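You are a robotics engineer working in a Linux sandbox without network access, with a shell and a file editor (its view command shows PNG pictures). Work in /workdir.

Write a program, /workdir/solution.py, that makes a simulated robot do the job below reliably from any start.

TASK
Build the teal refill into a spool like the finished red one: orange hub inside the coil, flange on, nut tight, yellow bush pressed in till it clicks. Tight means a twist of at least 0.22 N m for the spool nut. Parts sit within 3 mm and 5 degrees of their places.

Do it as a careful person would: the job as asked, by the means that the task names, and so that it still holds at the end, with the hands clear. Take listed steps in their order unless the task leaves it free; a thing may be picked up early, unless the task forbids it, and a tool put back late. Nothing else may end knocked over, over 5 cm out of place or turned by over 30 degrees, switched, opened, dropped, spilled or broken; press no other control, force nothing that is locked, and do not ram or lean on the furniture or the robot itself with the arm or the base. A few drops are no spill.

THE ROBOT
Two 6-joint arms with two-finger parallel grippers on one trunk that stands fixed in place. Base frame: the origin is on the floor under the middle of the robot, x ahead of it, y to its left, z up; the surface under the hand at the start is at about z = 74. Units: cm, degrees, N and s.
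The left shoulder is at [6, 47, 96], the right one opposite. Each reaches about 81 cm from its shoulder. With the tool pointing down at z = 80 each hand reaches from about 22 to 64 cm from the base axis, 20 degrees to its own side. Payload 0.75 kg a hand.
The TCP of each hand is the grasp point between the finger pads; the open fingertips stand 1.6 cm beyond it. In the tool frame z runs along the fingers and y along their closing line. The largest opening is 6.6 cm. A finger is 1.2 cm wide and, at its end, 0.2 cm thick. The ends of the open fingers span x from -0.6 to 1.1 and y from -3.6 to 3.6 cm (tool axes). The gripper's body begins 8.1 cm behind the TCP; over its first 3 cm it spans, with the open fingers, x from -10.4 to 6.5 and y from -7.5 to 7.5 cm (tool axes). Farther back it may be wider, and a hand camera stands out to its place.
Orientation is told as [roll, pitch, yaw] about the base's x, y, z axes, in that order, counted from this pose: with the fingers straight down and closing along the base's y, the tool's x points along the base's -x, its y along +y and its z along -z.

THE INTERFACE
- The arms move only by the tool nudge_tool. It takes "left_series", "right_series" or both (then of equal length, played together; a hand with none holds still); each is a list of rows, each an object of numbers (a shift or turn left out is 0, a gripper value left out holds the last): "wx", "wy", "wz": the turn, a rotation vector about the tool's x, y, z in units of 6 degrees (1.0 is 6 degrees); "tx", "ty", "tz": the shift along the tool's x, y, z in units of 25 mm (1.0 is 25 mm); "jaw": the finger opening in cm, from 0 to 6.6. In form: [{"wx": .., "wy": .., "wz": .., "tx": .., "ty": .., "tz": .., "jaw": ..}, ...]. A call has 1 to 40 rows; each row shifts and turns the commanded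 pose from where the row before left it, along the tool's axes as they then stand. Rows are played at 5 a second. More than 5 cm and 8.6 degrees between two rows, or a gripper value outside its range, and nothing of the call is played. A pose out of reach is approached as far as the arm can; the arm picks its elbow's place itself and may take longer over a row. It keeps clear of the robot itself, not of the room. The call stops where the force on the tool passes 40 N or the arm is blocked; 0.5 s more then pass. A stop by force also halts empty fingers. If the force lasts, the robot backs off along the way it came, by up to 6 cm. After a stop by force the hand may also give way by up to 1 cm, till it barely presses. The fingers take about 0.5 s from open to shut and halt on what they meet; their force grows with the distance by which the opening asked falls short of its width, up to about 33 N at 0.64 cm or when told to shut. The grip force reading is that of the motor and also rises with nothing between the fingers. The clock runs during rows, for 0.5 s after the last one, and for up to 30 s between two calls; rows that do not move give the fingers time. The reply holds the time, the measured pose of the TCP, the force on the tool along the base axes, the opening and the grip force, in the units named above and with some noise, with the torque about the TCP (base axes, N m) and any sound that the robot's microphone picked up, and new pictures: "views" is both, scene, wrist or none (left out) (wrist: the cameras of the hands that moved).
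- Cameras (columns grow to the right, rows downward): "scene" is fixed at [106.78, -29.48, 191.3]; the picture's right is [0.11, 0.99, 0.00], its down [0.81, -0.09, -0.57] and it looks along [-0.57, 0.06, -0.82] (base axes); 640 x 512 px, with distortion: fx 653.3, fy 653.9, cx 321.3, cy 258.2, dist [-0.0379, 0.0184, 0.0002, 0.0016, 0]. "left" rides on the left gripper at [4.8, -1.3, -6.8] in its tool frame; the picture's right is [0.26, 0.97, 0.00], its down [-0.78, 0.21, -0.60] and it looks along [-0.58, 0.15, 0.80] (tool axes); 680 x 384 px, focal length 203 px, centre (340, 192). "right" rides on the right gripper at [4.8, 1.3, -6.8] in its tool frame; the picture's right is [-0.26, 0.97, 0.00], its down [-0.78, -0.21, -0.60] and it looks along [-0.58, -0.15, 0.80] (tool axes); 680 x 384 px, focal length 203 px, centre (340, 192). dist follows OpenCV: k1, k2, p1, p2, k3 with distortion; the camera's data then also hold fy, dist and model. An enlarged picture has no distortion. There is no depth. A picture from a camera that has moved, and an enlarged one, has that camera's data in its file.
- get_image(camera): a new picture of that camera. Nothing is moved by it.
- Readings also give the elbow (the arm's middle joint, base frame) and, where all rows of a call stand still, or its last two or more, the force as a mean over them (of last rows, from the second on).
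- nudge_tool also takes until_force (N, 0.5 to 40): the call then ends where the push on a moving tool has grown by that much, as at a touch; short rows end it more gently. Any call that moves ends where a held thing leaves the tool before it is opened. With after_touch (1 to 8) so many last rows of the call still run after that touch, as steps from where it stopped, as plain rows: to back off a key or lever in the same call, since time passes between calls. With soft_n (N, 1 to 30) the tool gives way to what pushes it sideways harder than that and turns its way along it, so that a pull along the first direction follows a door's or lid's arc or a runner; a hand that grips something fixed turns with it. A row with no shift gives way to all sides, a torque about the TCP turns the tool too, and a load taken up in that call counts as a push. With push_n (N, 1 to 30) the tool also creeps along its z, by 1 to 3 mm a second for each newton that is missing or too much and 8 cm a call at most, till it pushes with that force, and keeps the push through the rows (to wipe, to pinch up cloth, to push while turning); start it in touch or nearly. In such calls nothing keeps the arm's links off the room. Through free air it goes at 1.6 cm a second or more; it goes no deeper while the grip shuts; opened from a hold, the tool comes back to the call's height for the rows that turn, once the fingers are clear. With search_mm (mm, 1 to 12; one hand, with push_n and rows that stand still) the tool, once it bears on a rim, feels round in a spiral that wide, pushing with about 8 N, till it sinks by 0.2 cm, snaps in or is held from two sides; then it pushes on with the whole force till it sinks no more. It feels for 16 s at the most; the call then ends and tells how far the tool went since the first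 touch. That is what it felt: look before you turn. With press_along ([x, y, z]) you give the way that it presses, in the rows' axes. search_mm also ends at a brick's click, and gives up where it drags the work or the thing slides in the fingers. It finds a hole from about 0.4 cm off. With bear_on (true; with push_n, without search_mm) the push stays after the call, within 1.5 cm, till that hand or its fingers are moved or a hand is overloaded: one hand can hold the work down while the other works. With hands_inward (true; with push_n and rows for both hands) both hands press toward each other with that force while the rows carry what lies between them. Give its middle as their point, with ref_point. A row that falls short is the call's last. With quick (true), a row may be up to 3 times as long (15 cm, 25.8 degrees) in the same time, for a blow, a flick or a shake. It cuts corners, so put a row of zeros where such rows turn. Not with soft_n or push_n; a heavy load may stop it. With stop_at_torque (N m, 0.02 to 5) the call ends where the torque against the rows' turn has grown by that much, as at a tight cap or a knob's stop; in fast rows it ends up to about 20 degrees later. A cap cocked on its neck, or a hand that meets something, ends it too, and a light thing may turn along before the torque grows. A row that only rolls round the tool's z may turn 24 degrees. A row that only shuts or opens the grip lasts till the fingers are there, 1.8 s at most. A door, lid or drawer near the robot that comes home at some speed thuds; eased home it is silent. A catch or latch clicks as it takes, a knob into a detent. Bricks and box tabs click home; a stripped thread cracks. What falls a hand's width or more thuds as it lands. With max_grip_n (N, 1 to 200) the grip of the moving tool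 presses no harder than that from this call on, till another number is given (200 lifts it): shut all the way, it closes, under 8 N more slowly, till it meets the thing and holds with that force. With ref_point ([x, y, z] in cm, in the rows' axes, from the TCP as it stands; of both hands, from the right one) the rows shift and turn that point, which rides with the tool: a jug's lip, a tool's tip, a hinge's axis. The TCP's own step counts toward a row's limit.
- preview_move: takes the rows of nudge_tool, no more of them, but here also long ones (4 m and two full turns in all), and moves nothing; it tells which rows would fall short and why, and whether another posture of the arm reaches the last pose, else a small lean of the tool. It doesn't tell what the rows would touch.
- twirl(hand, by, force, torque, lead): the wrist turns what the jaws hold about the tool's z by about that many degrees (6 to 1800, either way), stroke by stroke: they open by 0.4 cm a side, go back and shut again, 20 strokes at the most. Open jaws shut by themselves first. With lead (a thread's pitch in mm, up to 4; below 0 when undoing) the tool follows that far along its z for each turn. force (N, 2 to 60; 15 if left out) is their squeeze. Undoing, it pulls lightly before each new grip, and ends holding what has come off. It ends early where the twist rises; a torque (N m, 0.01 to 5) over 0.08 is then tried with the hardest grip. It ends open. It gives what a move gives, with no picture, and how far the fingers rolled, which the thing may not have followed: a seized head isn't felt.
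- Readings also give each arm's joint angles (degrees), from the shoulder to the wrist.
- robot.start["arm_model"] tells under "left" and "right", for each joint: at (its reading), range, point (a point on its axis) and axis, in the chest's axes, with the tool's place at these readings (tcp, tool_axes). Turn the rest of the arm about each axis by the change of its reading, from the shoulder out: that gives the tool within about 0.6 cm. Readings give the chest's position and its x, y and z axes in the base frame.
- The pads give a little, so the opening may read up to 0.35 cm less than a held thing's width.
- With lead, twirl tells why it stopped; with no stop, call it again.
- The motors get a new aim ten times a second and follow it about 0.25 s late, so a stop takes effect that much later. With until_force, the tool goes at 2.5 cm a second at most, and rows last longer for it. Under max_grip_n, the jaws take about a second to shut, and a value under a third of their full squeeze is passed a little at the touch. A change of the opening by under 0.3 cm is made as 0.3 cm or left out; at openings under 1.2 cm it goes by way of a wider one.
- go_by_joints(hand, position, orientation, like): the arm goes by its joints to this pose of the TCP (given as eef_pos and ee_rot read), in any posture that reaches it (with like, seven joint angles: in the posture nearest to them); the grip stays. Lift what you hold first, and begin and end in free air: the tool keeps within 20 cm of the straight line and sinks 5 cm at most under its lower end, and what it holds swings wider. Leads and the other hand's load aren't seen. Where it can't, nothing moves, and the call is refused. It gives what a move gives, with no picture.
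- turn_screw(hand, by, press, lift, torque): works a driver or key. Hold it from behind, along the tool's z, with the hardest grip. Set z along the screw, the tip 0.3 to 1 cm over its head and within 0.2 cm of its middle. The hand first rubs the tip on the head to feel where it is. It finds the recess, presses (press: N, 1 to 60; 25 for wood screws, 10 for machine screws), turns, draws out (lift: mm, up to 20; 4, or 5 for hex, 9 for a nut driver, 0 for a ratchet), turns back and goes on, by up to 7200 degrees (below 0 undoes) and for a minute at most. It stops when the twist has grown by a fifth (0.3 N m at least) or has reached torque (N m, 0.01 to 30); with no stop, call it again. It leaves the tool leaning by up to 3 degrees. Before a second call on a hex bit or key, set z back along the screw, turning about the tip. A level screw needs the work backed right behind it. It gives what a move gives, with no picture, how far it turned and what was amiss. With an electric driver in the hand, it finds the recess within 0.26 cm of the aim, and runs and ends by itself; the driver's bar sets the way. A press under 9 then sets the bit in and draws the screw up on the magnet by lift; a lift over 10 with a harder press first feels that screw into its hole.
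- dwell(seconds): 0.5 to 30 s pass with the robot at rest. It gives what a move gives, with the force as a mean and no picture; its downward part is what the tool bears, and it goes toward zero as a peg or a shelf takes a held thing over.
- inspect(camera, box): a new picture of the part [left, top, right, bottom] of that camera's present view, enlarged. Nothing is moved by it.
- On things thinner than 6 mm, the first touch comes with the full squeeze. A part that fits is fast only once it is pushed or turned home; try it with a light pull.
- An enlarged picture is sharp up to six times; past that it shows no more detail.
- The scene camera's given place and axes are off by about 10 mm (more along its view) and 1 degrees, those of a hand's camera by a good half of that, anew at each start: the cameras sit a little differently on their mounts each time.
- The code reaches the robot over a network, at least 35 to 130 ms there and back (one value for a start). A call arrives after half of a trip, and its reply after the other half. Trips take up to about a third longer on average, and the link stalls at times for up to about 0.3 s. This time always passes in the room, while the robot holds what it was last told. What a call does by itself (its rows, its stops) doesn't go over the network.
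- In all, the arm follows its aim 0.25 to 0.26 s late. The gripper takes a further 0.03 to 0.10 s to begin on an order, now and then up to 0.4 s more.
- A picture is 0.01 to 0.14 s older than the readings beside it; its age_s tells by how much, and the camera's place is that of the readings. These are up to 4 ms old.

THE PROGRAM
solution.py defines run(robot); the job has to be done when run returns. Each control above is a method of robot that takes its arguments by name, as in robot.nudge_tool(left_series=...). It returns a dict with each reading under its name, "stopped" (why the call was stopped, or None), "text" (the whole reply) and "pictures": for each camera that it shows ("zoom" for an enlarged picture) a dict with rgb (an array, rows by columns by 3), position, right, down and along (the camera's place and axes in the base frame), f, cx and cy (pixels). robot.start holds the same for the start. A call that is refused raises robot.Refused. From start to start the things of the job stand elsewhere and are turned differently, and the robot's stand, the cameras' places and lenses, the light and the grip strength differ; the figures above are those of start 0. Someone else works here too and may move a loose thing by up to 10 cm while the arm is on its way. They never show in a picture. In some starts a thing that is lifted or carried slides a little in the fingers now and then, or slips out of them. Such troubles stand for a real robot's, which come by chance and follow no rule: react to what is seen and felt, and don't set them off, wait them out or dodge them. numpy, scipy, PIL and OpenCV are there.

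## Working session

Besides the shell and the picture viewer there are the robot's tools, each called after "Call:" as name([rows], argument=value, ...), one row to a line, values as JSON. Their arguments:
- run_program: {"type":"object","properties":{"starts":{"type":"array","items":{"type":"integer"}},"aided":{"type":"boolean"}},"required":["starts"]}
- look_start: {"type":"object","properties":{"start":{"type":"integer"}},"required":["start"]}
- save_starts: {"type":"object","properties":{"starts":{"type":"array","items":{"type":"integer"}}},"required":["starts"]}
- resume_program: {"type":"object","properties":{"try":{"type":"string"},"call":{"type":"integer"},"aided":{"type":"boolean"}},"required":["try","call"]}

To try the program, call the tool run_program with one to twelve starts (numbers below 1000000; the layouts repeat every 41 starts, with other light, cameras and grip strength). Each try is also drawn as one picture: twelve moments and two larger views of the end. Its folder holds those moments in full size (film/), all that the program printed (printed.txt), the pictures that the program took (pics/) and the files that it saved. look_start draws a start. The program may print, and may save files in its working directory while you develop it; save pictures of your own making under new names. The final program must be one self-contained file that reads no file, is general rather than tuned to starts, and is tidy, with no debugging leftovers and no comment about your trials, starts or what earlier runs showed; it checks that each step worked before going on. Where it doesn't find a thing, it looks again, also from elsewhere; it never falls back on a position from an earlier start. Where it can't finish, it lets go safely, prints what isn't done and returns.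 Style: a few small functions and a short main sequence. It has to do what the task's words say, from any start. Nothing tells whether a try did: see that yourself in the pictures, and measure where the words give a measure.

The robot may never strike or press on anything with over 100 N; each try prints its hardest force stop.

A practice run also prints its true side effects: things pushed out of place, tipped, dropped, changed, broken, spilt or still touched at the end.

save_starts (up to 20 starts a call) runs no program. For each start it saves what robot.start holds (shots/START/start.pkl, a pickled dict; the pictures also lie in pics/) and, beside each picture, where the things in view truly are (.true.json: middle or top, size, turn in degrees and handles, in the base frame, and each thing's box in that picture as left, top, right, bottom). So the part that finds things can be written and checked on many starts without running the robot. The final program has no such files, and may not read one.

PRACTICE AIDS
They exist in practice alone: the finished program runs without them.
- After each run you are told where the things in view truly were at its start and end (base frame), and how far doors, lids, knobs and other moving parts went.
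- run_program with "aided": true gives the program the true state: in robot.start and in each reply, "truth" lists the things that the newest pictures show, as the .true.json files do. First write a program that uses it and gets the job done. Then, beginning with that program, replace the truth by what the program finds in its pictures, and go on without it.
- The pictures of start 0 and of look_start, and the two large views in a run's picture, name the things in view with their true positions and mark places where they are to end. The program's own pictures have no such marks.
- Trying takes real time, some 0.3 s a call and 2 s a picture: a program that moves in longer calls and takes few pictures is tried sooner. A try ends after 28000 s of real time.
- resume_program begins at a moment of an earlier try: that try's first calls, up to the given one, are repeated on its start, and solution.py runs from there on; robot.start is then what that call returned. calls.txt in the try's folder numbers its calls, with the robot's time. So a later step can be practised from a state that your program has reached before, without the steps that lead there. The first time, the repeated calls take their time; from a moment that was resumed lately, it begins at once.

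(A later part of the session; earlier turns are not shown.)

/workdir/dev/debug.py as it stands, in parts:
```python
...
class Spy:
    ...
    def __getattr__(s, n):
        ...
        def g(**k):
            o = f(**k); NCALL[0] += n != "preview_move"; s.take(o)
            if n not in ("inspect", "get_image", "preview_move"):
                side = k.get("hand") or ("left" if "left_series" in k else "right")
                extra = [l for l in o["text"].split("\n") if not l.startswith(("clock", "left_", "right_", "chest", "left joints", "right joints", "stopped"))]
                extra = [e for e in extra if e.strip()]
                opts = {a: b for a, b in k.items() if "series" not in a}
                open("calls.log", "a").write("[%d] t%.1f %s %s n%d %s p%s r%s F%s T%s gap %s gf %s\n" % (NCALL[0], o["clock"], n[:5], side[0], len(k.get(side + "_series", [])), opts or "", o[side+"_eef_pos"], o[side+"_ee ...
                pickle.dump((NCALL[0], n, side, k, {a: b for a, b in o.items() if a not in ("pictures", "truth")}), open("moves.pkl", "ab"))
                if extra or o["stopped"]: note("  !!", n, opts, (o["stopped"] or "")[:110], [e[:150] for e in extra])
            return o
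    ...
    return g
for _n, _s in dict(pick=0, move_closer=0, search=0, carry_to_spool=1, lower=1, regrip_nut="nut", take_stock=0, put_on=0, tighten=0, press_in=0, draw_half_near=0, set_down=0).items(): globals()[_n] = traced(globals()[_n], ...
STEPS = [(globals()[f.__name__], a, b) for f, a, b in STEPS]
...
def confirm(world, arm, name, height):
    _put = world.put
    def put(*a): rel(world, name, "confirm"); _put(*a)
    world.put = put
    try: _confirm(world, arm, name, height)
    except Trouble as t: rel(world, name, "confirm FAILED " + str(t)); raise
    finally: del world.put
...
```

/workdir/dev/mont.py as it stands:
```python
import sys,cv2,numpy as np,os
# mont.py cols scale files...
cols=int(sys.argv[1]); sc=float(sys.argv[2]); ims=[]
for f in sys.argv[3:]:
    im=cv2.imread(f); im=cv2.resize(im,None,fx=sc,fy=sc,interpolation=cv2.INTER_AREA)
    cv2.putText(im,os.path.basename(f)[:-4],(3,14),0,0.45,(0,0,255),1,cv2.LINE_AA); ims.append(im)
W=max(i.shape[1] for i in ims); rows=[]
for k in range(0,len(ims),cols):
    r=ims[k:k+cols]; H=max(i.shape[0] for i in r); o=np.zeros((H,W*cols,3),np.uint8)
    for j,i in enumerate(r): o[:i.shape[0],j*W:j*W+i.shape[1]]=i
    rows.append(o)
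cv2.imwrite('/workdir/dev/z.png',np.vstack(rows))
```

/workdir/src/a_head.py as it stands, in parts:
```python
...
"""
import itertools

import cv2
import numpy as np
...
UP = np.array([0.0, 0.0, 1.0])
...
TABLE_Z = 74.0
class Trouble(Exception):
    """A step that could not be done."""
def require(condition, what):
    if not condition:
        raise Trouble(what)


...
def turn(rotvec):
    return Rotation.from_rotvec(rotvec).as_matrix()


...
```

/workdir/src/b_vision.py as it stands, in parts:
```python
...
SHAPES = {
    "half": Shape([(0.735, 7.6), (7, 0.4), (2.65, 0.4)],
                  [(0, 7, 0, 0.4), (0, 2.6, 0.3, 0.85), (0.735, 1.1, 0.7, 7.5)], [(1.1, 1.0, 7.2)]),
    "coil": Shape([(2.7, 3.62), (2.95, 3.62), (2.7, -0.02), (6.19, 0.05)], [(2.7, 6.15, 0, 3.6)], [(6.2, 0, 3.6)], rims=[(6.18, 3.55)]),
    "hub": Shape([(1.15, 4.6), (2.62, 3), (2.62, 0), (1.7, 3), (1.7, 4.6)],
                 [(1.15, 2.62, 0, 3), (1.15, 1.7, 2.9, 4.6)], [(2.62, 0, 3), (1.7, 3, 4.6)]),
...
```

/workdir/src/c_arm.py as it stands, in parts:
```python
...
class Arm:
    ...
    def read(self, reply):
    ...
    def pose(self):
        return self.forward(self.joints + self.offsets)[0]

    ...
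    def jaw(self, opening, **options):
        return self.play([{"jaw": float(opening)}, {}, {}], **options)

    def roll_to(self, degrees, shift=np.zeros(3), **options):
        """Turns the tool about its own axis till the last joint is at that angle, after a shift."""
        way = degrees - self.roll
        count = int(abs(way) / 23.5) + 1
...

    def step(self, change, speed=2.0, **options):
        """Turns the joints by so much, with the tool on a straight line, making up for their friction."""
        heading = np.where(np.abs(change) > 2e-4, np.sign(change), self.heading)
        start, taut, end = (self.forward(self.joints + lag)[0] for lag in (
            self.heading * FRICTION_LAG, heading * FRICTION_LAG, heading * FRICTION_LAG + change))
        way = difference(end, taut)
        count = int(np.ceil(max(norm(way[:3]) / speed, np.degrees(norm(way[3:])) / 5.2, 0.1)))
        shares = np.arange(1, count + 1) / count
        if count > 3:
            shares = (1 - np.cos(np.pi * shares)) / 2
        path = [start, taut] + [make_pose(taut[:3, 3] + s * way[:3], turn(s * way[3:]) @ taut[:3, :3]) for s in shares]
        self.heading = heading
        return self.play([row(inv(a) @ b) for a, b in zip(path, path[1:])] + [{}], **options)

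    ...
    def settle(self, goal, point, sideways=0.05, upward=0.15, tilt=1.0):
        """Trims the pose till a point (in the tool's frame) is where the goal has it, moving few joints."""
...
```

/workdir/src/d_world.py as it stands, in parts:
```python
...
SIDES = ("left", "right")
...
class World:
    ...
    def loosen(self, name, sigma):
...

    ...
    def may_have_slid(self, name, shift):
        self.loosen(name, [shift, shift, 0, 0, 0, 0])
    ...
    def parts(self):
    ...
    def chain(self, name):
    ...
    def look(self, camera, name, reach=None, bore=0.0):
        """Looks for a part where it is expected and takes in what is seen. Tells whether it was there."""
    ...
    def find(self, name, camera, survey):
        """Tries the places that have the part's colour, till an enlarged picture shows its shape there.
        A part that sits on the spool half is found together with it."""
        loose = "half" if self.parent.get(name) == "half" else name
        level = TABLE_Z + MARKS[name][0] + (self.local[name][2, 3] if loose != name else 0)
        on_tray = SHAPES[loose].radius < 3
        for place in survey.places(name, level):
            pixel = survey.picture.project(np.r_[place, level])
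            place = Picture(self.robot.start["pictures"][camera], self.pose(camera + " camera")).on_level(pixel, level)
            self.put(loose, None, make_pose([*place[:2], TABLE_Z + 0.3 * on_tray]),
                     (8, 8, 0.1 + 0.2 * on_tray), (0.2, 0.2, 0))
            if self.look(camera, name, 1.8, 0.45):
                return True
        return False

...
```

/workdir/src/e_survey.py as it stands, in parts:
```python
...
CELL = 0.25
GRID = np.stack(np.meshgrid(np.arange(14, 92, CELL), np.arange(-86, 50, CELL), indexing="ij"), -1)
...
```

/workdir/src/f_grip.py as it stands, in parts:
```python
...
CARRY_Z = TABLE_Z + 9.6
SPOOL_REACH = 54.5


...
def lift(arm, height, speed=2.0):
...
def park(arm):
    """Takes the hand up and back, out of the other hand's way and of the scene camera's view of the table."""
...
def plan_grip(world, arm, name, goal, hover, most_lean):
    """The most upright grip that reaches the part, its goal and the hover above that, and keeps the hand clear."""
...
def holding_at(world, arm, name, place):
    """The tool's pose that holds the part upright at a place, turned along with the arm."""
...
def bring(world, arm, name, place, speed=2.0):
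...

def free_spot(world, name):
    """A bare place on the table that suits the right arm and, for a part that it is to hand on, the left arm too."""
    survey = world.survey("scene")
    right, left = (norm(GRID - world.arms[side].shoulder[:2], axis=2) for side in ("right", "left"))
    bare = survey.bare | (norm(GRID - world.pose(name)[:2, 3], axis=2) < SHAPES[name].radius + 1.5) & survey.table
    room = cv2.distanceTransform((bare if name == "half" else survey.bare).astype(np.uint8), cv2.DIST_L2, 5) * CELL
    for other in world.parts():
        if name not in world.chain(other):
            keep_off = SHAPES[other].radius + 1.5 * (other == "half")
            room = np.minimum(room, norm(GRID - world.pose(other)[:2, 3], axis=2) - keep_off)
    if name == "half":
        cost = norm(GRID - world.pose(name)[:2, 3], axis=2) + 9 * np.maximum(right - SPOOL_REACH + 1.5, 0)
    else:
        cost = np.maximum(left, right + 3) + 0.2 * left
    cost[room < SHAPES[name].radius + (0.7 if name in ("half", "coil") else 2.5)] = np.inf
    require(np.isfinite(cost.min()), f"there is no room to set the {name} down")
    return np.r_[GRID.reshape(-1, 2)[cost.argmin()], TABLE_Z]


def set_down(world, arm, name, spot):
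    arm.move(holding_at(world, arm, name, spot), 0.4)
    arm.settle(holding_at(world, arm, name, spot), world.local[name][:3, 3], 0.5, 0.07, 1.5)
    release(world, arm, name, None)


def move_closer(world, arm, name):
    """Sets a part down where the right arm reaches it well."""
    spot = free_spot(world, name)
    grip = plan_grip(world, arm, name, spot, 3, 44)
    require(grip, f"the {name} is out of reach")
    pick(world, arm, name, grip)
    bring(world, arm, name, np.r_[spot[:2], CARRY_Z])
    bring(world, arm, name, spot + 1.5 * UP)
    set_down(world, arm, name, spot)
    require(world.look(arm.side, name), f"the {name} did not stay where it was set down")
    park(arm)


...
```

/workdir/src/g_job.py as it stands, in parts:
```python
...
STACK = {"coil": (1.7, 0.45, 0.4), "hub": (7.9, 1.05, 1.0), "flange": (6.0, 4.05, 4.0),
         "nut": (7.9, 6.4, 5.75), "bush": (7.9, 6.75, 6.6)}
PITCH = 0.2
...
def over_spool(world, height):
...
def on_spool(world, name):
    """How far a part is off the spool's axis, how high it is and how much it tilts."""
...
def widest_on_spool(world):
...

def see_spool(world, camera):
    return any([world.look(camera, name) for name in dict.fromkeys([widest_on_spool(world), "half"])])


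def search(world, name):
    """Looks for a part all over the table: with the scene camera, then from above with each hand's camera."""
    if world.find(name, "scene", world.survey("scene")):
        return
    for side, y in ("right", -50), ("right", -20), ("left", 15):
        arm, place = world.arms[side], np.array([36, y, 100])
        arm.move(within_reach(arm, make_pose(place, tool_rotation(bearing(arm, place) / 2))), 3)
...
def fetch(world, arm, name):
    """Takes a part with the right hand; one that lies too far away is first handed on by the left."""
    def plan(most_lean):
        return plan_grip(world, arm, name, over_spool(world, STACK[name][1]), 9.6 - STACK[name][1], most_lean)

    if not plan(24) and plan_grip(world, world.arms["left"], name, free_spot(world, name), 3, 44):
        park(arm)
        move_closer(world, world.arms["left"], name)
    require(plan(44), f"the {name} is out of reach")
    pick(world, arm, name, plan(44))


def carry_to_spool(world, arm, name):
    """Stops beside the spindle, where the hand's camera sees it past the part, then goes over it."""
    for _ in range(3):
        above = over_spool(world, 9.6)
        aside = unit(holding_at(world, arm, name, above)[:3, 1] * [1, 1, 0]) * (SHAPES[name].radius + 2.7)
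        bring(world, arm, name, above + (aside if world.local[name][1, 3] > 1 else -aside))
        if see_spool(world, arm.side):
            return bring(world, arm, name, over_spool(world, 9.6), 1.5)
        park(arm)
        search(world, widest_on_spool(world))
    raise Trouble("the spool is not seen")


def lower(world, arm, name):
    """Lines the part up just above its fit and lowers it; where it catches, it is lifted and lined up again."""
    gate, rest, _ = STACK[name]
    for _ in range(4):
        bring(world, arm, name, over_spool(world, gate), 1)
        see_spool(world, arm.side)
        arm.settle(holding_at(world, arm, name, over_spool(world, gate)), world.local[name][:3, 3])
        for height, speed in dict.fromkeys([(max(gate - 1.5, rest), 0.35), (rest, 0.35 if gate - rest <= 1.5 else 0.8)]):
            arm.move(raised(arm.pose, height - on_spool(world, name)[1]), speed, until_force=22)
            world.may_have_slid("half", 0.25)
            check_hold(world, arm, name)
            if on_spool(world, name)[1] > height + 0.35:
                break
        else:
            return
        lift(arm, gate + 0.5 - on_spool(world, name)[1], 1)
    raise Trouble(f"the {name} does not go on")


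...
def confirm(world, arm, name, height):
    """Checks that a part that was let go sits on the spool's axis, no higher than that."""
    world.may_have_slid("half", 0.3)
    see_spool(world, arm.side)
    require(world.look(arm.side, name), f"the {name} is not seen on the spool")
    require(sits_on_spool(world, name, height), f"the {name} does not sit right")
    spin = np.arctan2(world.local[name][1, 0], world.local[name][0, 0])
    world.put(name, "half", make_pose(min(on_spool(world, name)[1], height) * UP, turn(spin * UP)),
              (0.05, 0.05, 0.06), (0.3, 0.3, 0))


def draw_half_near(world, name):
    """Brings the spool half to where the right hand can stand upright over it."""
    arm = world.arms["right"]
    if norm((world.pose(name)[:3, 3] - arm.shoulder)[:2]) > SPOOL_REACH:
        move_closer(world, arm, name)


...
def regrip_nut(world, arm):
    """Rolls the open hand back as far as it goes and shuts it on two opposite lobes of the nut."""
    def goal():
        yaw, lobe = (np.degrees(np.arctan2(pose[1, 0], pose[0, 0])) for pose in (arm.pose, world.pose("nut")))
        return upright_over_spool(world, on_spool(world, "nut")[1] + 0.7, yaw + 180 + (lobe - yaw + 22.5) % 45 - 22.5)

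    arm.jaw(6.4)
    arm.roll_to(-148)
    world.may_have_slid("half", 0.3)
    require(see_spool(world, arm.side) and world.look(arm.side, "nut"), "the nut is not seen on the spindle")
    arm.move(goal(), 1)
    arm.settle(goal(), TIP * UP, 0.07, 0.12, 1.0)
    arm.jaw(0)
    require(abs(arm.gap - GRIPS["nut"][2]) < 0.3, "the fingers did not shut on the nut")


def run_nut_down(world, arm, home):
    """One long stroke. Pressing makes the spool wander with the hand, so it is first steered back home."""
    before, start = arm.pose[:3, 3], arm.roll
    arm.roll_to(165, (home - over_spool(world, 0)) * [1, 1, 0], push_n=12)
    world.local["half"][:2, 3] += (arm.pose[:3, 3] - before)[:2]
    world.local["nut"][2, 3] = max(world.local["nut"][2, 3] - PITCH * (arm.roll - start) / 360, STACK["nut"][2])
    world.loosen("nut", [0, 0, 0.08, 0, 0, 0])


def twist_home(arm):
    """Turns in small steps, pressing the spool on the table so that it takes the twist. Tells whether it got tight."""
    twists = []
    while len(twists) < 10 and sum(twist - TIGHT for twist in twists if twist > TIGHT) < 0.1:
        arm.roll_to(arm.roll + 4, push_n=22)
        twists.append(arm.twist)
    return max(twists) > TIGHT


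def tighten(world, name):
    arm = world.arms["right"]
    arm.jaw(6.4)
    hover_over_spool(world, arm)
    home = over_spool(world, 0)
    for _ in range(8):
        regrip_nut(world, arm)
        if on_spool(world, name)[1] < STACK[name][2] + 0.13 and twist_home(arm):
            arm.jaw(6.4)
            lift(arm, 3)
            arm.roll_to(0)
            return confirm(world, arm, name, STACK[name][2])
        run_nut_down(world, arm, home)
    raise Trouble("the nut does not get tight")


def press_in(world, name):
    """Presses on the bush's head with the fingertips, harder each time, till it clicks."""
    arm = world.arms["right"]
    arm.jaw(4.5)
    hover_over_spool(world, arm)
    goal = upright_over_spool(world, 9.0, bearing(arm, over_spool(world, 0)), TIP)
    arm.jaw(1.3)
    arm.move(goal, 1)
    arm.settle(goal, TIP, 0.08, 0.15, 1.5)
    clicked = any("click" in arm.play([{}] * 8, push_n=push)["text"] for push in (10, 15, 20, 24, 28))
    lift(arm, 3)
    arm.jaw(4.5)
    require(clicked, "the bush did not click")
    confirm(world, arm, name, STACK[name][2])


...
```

```bash
cd /workdir; cat > dev/ed.py <<'EOF'
def sub(path, a, b):
    s = open(path).read(); assert s.count(a) == 1, (path, a, s.count(a)); open(path, 'w').write(s.replace(a, b))
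def between(path, a, b, new):
    s = open(path).read(); i = s.index(a); j = s.index(b, i + 1) if b else len(s); open(path, 'w').write(s[:i] + new + s[j:])
EOF
python3 - <<'EOF'
import sys; sys.path.insert(0, 'dev')
from ed import *
G, F, D = 'src/g_job.py', 'src/f_grip.py', 'src/d_world.py'
sub(D, "if self.look(camera, name, 1.8, 0.45):", "if self.look(camera, name, 1.8, 0.45 * (loose == name)):")
sub('src/c_arm.py', '''    def step(self, change''', '''    def ease_off(self, opening):
        """Takes back a push, which would make the freed hand drop, and opens the fingers."""
        self.play([{}] * 6, push_n=1)
        self.play([{"jaw": opening}, {"tz": -0.2}, {}])
        self.heading = np.zeros(6)

    def step(self, change''')
between(F, 'def free_spot', 'def set_down', '''def free_spot(world, name, arm=None):
    """A bare place on the table: the nearest one that the arm reaches well, or else one that both arms reach."""
    survey = world.survey("scene")
    reach = {side: norm(GRID - world.arms[side].shoulder[:2], axis=2) for side in SIDES}
    away = norm(GRID - world.pose(name)[:2, 3], axis=2)
    bare = survey.bare | (away < SHAPES[name].radius + 1.5) & survey.table & (name == "half")
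    room = cv2.distanceTransform(bare.astype(np.uint8), cv2.DIST_L2, 5) * CELL
    for other in world.parts():
        if name not in world.chain(other):
            keep_off = SHAPES[other].radius + 1.5 * (other == "half")
            room = np.minimum(room, norm(GRID - world.pose(other)[:2, 3], axis=2) - keep_off)
    if arm:
        cost = away + 9 * np.maximum(np.abs(reach[arm.side] - 43) - 10, 0)
    else:
        cost = np.maximum(reach["left"], reach["right"] + 3) + 0.2 * reach["left"]
    cost[room < SHAPES[name].radius + (0.7 if name in ("half", "coil") else 2.5)] = np.inf
    require(np.isfinite(cost.min()), f"there is no room to set the {name} down")
    return np.r_[GRID.reshape(-1, 2)[cost.argmin()], TABLE_Z]


''')
sub(F, '''def move_closer(world, arm, name):
    """Sets a part down where the right arm reaches it well."""
    spot = free_spot(world, name)
''', '''def move_to_spot(world, arm, name, spot):
''')
sub(F, "                spot = free_spot(world, name)\n", "                spot = free_spot(world, name, arm)\n")
sub(F, "SPOOL_REACH = 54.5\n", "")
between(G, '    if not plan(24) and', '    require(plan(44)', '''    if not plan(24):
        park(arm)
        spot = free_spot(world, name)
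        if plan_grip(world, world.arms["left"], name, spot, 3, 44):
            move_to_spot(world, world.arms["left"], name, spot)
''')
sub(G, '''> SPOOL_REACH:
        move_closer(world, arm, name)''', '''> 54.5:
        move_to_spot(world, arm, name, free_spot(world, name, arm))''')
between(G, '    for _ in range(3):\n        above', '        if see_spool(world, arm.side):\n            return bring', '''    for side in (1, 1, 1) if world.local[name][1, 3] > 1 else (-1, -1, 1) if name != "coil" else (-1, -1, -1):
        above = over_spool(world, 9.6)
        aside = holding_at(world, arm, name, above)[:3, :2] @ [2, side * (SHAPES[name].radius + 2.7)]
        bring(world, arm, name, above + aside * [1, 1, 0])
''')
sub(G, '''    for side in (1, 1, 1) if world.local[name][1, 3] > 1 else (-1, -1, 1) if name != "coil" else (-1, -1, -1):
''', '''    side = 1 if world.local[name][1, 3] > 1 else -1
    for side in side, side, -side:
''')
between(G, '    for _ in range(4):\n        bring(world, arm, name, over_spool(world, gate), 1)', '        for height, speed', '''    for tried in range(7):
        aside = 0.07 * (tried > 1) * turn(2.4 * tried * UP)[0]
        bring(world, arm, name, over_spool(world, gate), 1)
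        see_spool(world, arm.side)
        arm.settle(holding_at(world, arm, name, over_spool(world, gate) + aside), world.local[name][:3, 3])
''')
sub(G, '''def see_spool(world, camera):
    return any([world.look(camera, name) for name in dict.fromkeys([widest_on_spool(world), "half"])])
''', '''def see_spool(world, camera):
    return any([world.look(camera, name) for name in dict.fromkeys([widest_on_spool(world), "half"])])


def spool_was_touched(world):
    """The spool may have slid on the table, and the loose parts on it within their play."""
    world.may_have_slid("half", 0.3)
    if world.mounted:
        world.may_have_slid(widest_on_spool(world), 0.1)
''')
s = open(G).read()
s = s.replace('''    world.may_have_slid("half", 0.3)
    see_spool(world, arm.side)
    require(world.look(arm.side, name), f"the {name} is not seen on the spool")''', '''    spool_was_touched(world)
    see_spool(world, arm.side)
    require(world.look(arm.side, name), f"the {name} is not seen on the spool")''')
s = s.replace('''    arm.jaw(6.4)
    arm.roll_to(-148)
    world.may_have_slid("half", 0.3)
''', '''    arm.roll_to(-148)
    spool_was_touched(world)
''')
s = s.replace("(0.05, 0.05, 0.06), (0.3, 0.3, 0))", "(play, play, 0.06), (0.3, 0.3, 0))")
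s = s.replace('''    spin = np.arctan2(world.local[name][1, 0], world.local[name][0, 0])
''', '''    spin = np.arctan2(world.local[name][1, 0], world.local[name][0, 0])
    play = 0.12 if name in ("coil", "flange") else 0.04
''')
open(G, 'w').write(s)
between(G, 'def run_nut_down', 'def twist_home', '''def run_nut_down(world, arm, home):
    """One long stroke. Pressing makes the spool wander with the hand, so it is first steered back home.
    Tells whether the nut has met the flange."""
    before, start = arm.pose[:3, 3], arm.roll
    arm.roll_to(165, (home - over_spool(world, 0)) * [1, 1, 0], push_n=12)
    world.local["half"][:2, 3] += (arm.pose[:3, 3] - before)[:2]
    world.local["nut"][2, 3] = max(world.local["nut"][2, 3] - PITCH * (arm.roll - start) / 360, STACK["nut"][2])
    world.loosen("nut", [0, 0, 0.08, 0, 0, 0])
    return arm.twist > 0.22


''')
between(G, '    home = over_spool(world, 0)\n    for _ in range(8)', '    raise Trouble("the nut does not get tight")', '''    home, met = over_spool(world, 0), False
    for _ in range(8):
        regrip_nut(world, arm)
        tight = (met or on_spool(world, name)[1] < STACK[name][2] + 0.03) and twist_home(arm)
        met = tight or run_nut_down(world, arm, home)
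        arm.ease_off(6.4)
        if tight:
            lift(arm, 3)
            arm.roll_to(0)
            world.may_have_slid("half", 0.5)
            return confirm(world, arm, name, STACK[name][2])
''')
between(G, '    clicked = any(', '    require(clicked', '''    clicked = any(re.search("heard.*(snap|click)", arm.play([{}] * 8, push_n=push)["text"]) for push in (12, 20, 25, 28))
    arm.ease_off(1.3)
    lift(arm, 2)
    arm.jaw(4.5)
    world.may_have_slid("half", 0.6)
''')
sub('src/a_head.py', "import itertools\n", "import itertools\nimport re\n")
sub('dev/debug.py', "move_closer=0", "move_to_spot=0")
sub('dev/debug.py', "extra = [e for e in extra if e.strip()]", 'extra = [e for e in extra if e.strip() and not e.startswith("stops so")]')
EOF
cat > dev/lg.sh <<'EOF'
#!/bin/bash
# lg.sh run_dir : troubles and key lines
for d in "$@"; do echo "== $d"; grep -E "TROUBLE|!!|FAILED|REJECTED|TAKE_STOCK|SEARCH" $d/log.txt | awk '{k=$1; if ($2=="TROUBLE" && k==p) next; p=($2=="TROUBLE")?k:""; print}' | cut -c1-170 | head -${N:-14}; echo "  twists: $(grep -o "twist [-0-9.]*\|REGRIP" $d/log.txt | sed 's/twist //; s/REGRIP/|/' | tr '\n' ' ')"; done
EOF
chmod +x dev/lg.sh; dev/build.sh abcdefg dev/debug.py
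```

```text
(no output)
```

Call:
run_program(starts=[0,2,7,4,5,6], aided=true)

```text
start 0: the program ran to its end; ended at 762 s after 629 calls; force stops 0; side effects: none; picture: runs/019_start0/film.png
truly, at the start (base frame, cm): empty spool half middle [49.3, -26.8, 77.8], turned 91.0 degrees; teal refill coil middle [43.3, -7.7, 75.8], turned -95.0 degrees; orange hub middle [47.6, 7.0, 76.7], turned -90.0 degrees; top flange middle [43.9, -50.5, 74.9], turned -81.0 degrees; spool nut middle [40.3, 7.0, 75.1], turned -90.0 degrees; yellow bush middle [34.9, 7.0, 75.5], turned -90.0 degrees; purple parts tray middle [42.1, 7.0, 74.7], turned -90.0 degrees; finished red spool middle [69.7, -32.9, 78.3], turned -66.0 degrees
truly, at the end (base frame, cm): empty spool half middle [50.5, -26.5, 77.8], turned -111.0 degrees; teal refill coil middle [50.5, -26.6, 76.2], turned 43.0 degrees; orange hub middle [50.6, -26.6, 77.3], turned 10.0 degrees; top flange middle [50.5, -26.6, 78.9], turned 110.0 degrees; spool nut middle [50.5, -26.5, 80.5], turned 32.0 degrees; yellow bush middle [50.5, -26.5, 81.6], turned -146.0 degrees; purple parts tray middle [42.2, 5.9, 74.7], turned -88.0 degrees

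start 2: the program ran to its end; ended at 577 s after 458 calls; force stops 0; side effects: none; picture: runs/019_start2/film.png
truly, at the start (base frame, cm): empty spool half middle [53.5, -32.4, 77.8], turned 97.0 degrees; teal refill coil middle [54.0, -7.7, 75.8], turned 86.0 degrees; orange hub middle [58.4, 7.7, 76.7], turned -84.0 degrees; top flange middle [60.2, -50.0, 74.9], turned -81.0 degrees; spool nut middle [51.2, 7.0, 75.1], turned -84.0 degrees; yellow bush middle [45.8, 6.4, 75.5], turned -84.0 degrees; purple parts tray middle [52.9, 7.2, 74.7], turned -84.0 degrees
truly, at the end (base frame, cm): empty spool half middle [54.4, -33.1, 77.8], turned -104.0 degrees; teal refill coil middle [54.3, -33.2, 76.2], turned -147.0 degrees; orange hub middle [54.4, -33.2, 77.3], turned 16.0 degrees; top flange middle [54.4, -33.1, 78.9], turned 98.0 degrees; spool nut middle [54.4, -33.1, 80.5], turned 15.0 degrees; yellow bush middle [54.4, -33.1, 81.6], turned -139.0 degrees

start 7: the program ran to its end; ended at 746 s after 599 calls; force stops 0; side effects: none; picture: runs/019_start7/film.png
truly, at the start (base frame, cm): empty spool half middle [49.9, -8.5, 77.8], turned -85.0 degrees; teal refill coil middle [50.6, 11.1, 75.8], turned 31.0 degrees; orange hub middle [58.8, 27.4, 76.7], turned -88.0 degrees; top flange middle [45.6, -27.6, 74.9], turned -56.0 degrees; spool nut middle [51.5, 27.2, 75.1], turned -88.0 degrees; yellow bush middle [46.1, 27.1, 75.5], turned -88.0 degrees; purple parts tray middle [53.3, 27.3, 74.7], turned -88.0 degrees
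truly, at the end (base frame, cm): empty spool half middle [46.2, -12.2, 77.8], turned 81.0 degrees; teal refill coil middle [46.2, -12.3, 76.2], turned 166.0 degrees; orange hub middle [46.2, -12.2, 77.3], turned 24.0 degrees; top flange middle [46.2, -12.1, 78.9], turned 128.0 degrees; spool nut middle [46.2, -12.2, 80.5], turned 21.0 degrees; yellow bush middle [36.7, -1.8, 75.0], turned -123.0 degrees; purple parts tray middle [53.3, 27.3, 74.7], turned -88.0 degrees
Stopped: the bush is not where it was. Not done: bush in the spindle, bush clicked home.

start 4: the program ran to its end; ended at 482 s after 391 calls; force stops 1, the hardest at 41 N; side effects: none; picture: runs/019_start4/film.png
truly, at the start (base frame, cm): empty spool half middle [50.0, -29.0, 77.8], turned -113.0 degrees; teal refill coil middle [47.2, -3.8, 75.8], turned 16.0 degrees; orange hub middle [57.9, 12.8, 76.7], turned -86.0 degrees; top flange middle [57.2, -48.8, 74.9], turned 97.0 degrees; spool nut middle [50.6, 12.3, 75.1], turned -86.0 degrees; yellow bush middle [45.2, 12.0, 75.5], turned -86.0 degrees; purple parts tray middle [52.4, 12.5, 74.7], turned -86.0 degrees
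truly, at the end (base frame, cm): empty spool half middle [52.3, -28.4, 77.8], turned 73.0 degrees; teal refill coil middle [52.3, -28.5, 76.2], turned 170.0 degrees; orange hub middle [52.4, -28.5, 77.3], turned 48.0 degrees; top flange middle [52.4, -28.5, 78.9], turned -53.0 degrees; spool nut middle [52.3, -28.4, 80.5], turned 30.0 degrees; yellow bush middle [52.3, -28.4, 81.6], turned -130.0 degrees; purple parts tray middle [52.2, 12.4, 74.7], turned -86.0 degrees

start 5: the program ran to its end; ended at 440 s after 362 calls; force stops 0; side effects: none; picture: runs/019_start5/film.png
truly, at the start (base frame, cm): empty spool half middle [49.2, -30.6, 77.8], turned -29.0 degrees; teal refill coil middle [51.3, -11.3, 75.8], turned -82.0 degrees; orange hub middle [48.1, 8.0, 76.7], turned -78.0 degrees; top flange middle [48.7, -50.8, 74.9], turned 22.0 degrees; spool nut middle [41.0, 6.4, 75.1], turned -78.0 degrees; yellow bush middle [35.7, 5.3, 75.5], turned -78.0 degrees; purple parts tray middle [42.7, 6.8, 74.7], turned -78.0 degrees; finished red spool middle [69.5, -36.7, 78.3], turned -96.0 degrees
truly, at the end (base frame, cm): empty spool half middle [50.3, -30.7, 77.8], turned 125.0 degrees; teal refill coil middle [50.2, -30.7, 76.2], turned 93.0 degrees; orange hub middle [50.2, -30.7, 77.3], turned 9.0 degrees; top flange middle [50.2, -30.6, 78.9], turned -158.0 degrees; spool nut middle [50.3, -30.7, 80.5], turned 36.0 degrees; yellow bush middle [50.3, -30.7, 81.6], turned -129.0 degrees; purple parts tray middle [43.2, 6.0, 74.7], turned -76.0 degrees

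start 6: the program ran to its end; ended at 579 s after 486 calls; force stops 0; side effects: none; picture: runs/019_start6/film.png
truly, at the start (base frame, cm): empty spool half middle [47.0, -30.2, 77.8], turned -88.0 degrees; teal refill coil middle [37.5, -9.8, 75.8], turned 151.0 degrees; orange hub middle [48.2, 6.7, 76.7], turned -87.0 degrees; top flange middle [49.7, -50.6, 74.9], turned 126.0 degrees; spool nut middle [41.0, 6.4, 75.1], turned -87.0 degrees; yellow bush middle [35.6, 6.1, 75.5], turned -87.0 degrees; purple parts tray middle [42.8, 6.4, 74.7], turned -87.0 degrees
truly, at the end (base frame, cm): empty spool half middle [49.1, -29.8, 77.8], turned 65.0 degrees; teal refill coil middle [49.1, -29.8, 76.2], turned -88.0 degrees; orange hub middle [49.0, -29.8, 77.3], turned 82.0 degrees; top flange middle [49.1, -29.8, 78.9], turned 147.0 degrees; spool nut middle [49.1, -29.8, 80.5], turned -11.0 degrees; yellow bush middle [49.1, -29.8, 81.6], turned -137.0 degrees; purple parts tray middle [42.8, 6.4, 74.7], turned -88.0 degrees
```

```bash
cd /workdir; dev/lg.sh runs/019_*
```

```text
== runs/019_start0
[241] TROUBLE in lower the flange does not go on
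[241] TAKE_STOCK flange
[260] SEARCH flange
[262] SEARCH coil
[353] TROUBLE in lower the flange does not go on
[353] TAKE_STOCK flange
[372] SEARCH flange
[374] SEARCH coil
[618]   !! nudge_tool {'push_n': 12}  ['heard: snap']
  twists: | 0.02 | 0.05 | 0.10 | 0.33 | -0.06 -0.03 0.07 0.32 0.36 0.44 0.51 0.45 0.54 
== runs/019_start2
[19] TROUBLE in pick the coil is not where it was
[19] TAKE_STOCK coil
[23] SEARCH coil
[25] SEARCH half
[103] TROUBLE in pick the fingers did not shut on the hub
[103] TAKE_STOCK hub
[107] SEARCH hub
[109] SEARCH coil
[447]   !! nudge_tool {'push_n': 20}  ['heard: snap']
  twists: | 0.10 | -0.00 | 0.01 | 0.33 | -0.04 0.29 0.31 0.32 0.41 0.45 0.35 0.42 0.54 0.52 
== runs/019_start4
[325]   !! nudge_tool {} stopped in row 1 (left hand): the force on the tool passed its limit at 41 N (the readings are from after the  []
[325] TROUBLE in set_down the left hand was stopped: stopped in row 1 (left hand): the force on the tool passed its limit at 41 N (the readings are from after the stop); 
[325] TAKE_STOCK bush
[329] SEARCH bush
[331] SEARCH flange
[380]   !! nudge_tool {'push_n': 12}  ['heard: snap']
  twists: | 0.01 | 0.00 | 0.02 | 0.31 | -0.03 0.11 0.35 0.37 0.32 0.54 0.45 0.57 
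== runs/019_start5
[19] TROUBLE in pick the coil is not where it was
[19] TAKE_STOCK coil
[23] SEARCH coil
[25] SEARCH half
[41]   !! nudge_tool {} stopped in row 5 (right hand): the held thing left the tool; the commanded pose is now the measured one []
[41] TROUBLE in pick the right hand was stopped: stopped in row 5 (right hand): the held thing left the tool; the commanded pose is now the measured one
[41] TAKE_STOCK coil
[44] SEARCH coil
[46] SEARCH half
[351]   !! nudge_tool {'push_n': 12}  ['heard: snap']
  twists: | 0.10 | 0.17 | 0.12 | 0.25 | -0.08 0.17 0.23 0.29 0.40 0.44 0.42 0.56 
== runs/019_start6
[117]   !! nudge_tool {'until_force': 22} stopped in row 5 (right hand): the force on the tool changed by as much as was asked; the commanded pose now l []
[178]   !! nudge_tool {'until_force': 22} stopped in row 7 (right hand): the force on the tool changed by as much as was asked; the commanded pose now l []
[189]   !! nudge_tool {'until_force': 22} stopped in row 7 (right hand): the force on the tool changed by as much as was asked; the commanded pose now l []
[224] TROUBLE in pick the nut is not where it was
[224] TAKE_STOCK nut
[228] SEARCH nut
[230] SEARCH flange
[311]       REJECTED right half
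[475]   !! nudge_tool {'push_n': 12}  ['heard: snap']
  twists: | 0.11 | 0.10 | 0.13 | 0.45 | 0.13 0.27 0.35 0.47 0.31 0.46 0.50 0.67 
== runs/019_start7
[161]   !! nudge_tool {}  ["left hand out of reach, approached as far as the arm can: row 1 (row 1: the arm can't take that pose from this posture; short by 0.0 cm and 3.
[291] TROUBLE in lower the flange does not go on
[291] TAKE_STOCK flange
[321] TROUBLE in pick the flange is not between the fingers
[321] TAKE_STOCK flange
[343]       REJECTED right flange
[343] TROUBLE in pick the flange is not between the fingers
[343] TAKE_STOCK flange
[354] SEARCH flange
[356] SEARCH coil
[381]       REJECTED right half
[562]       REJECTED left bush
[562] TROUBLE in move_to_spot the bush did not stay where it was set down
[562] TAKE_STOCK bush
  twists: | 0.01 | 0.03 | 0.06 | 0.32 | 0.05 0.18 0.23 0.53 0.53 
```

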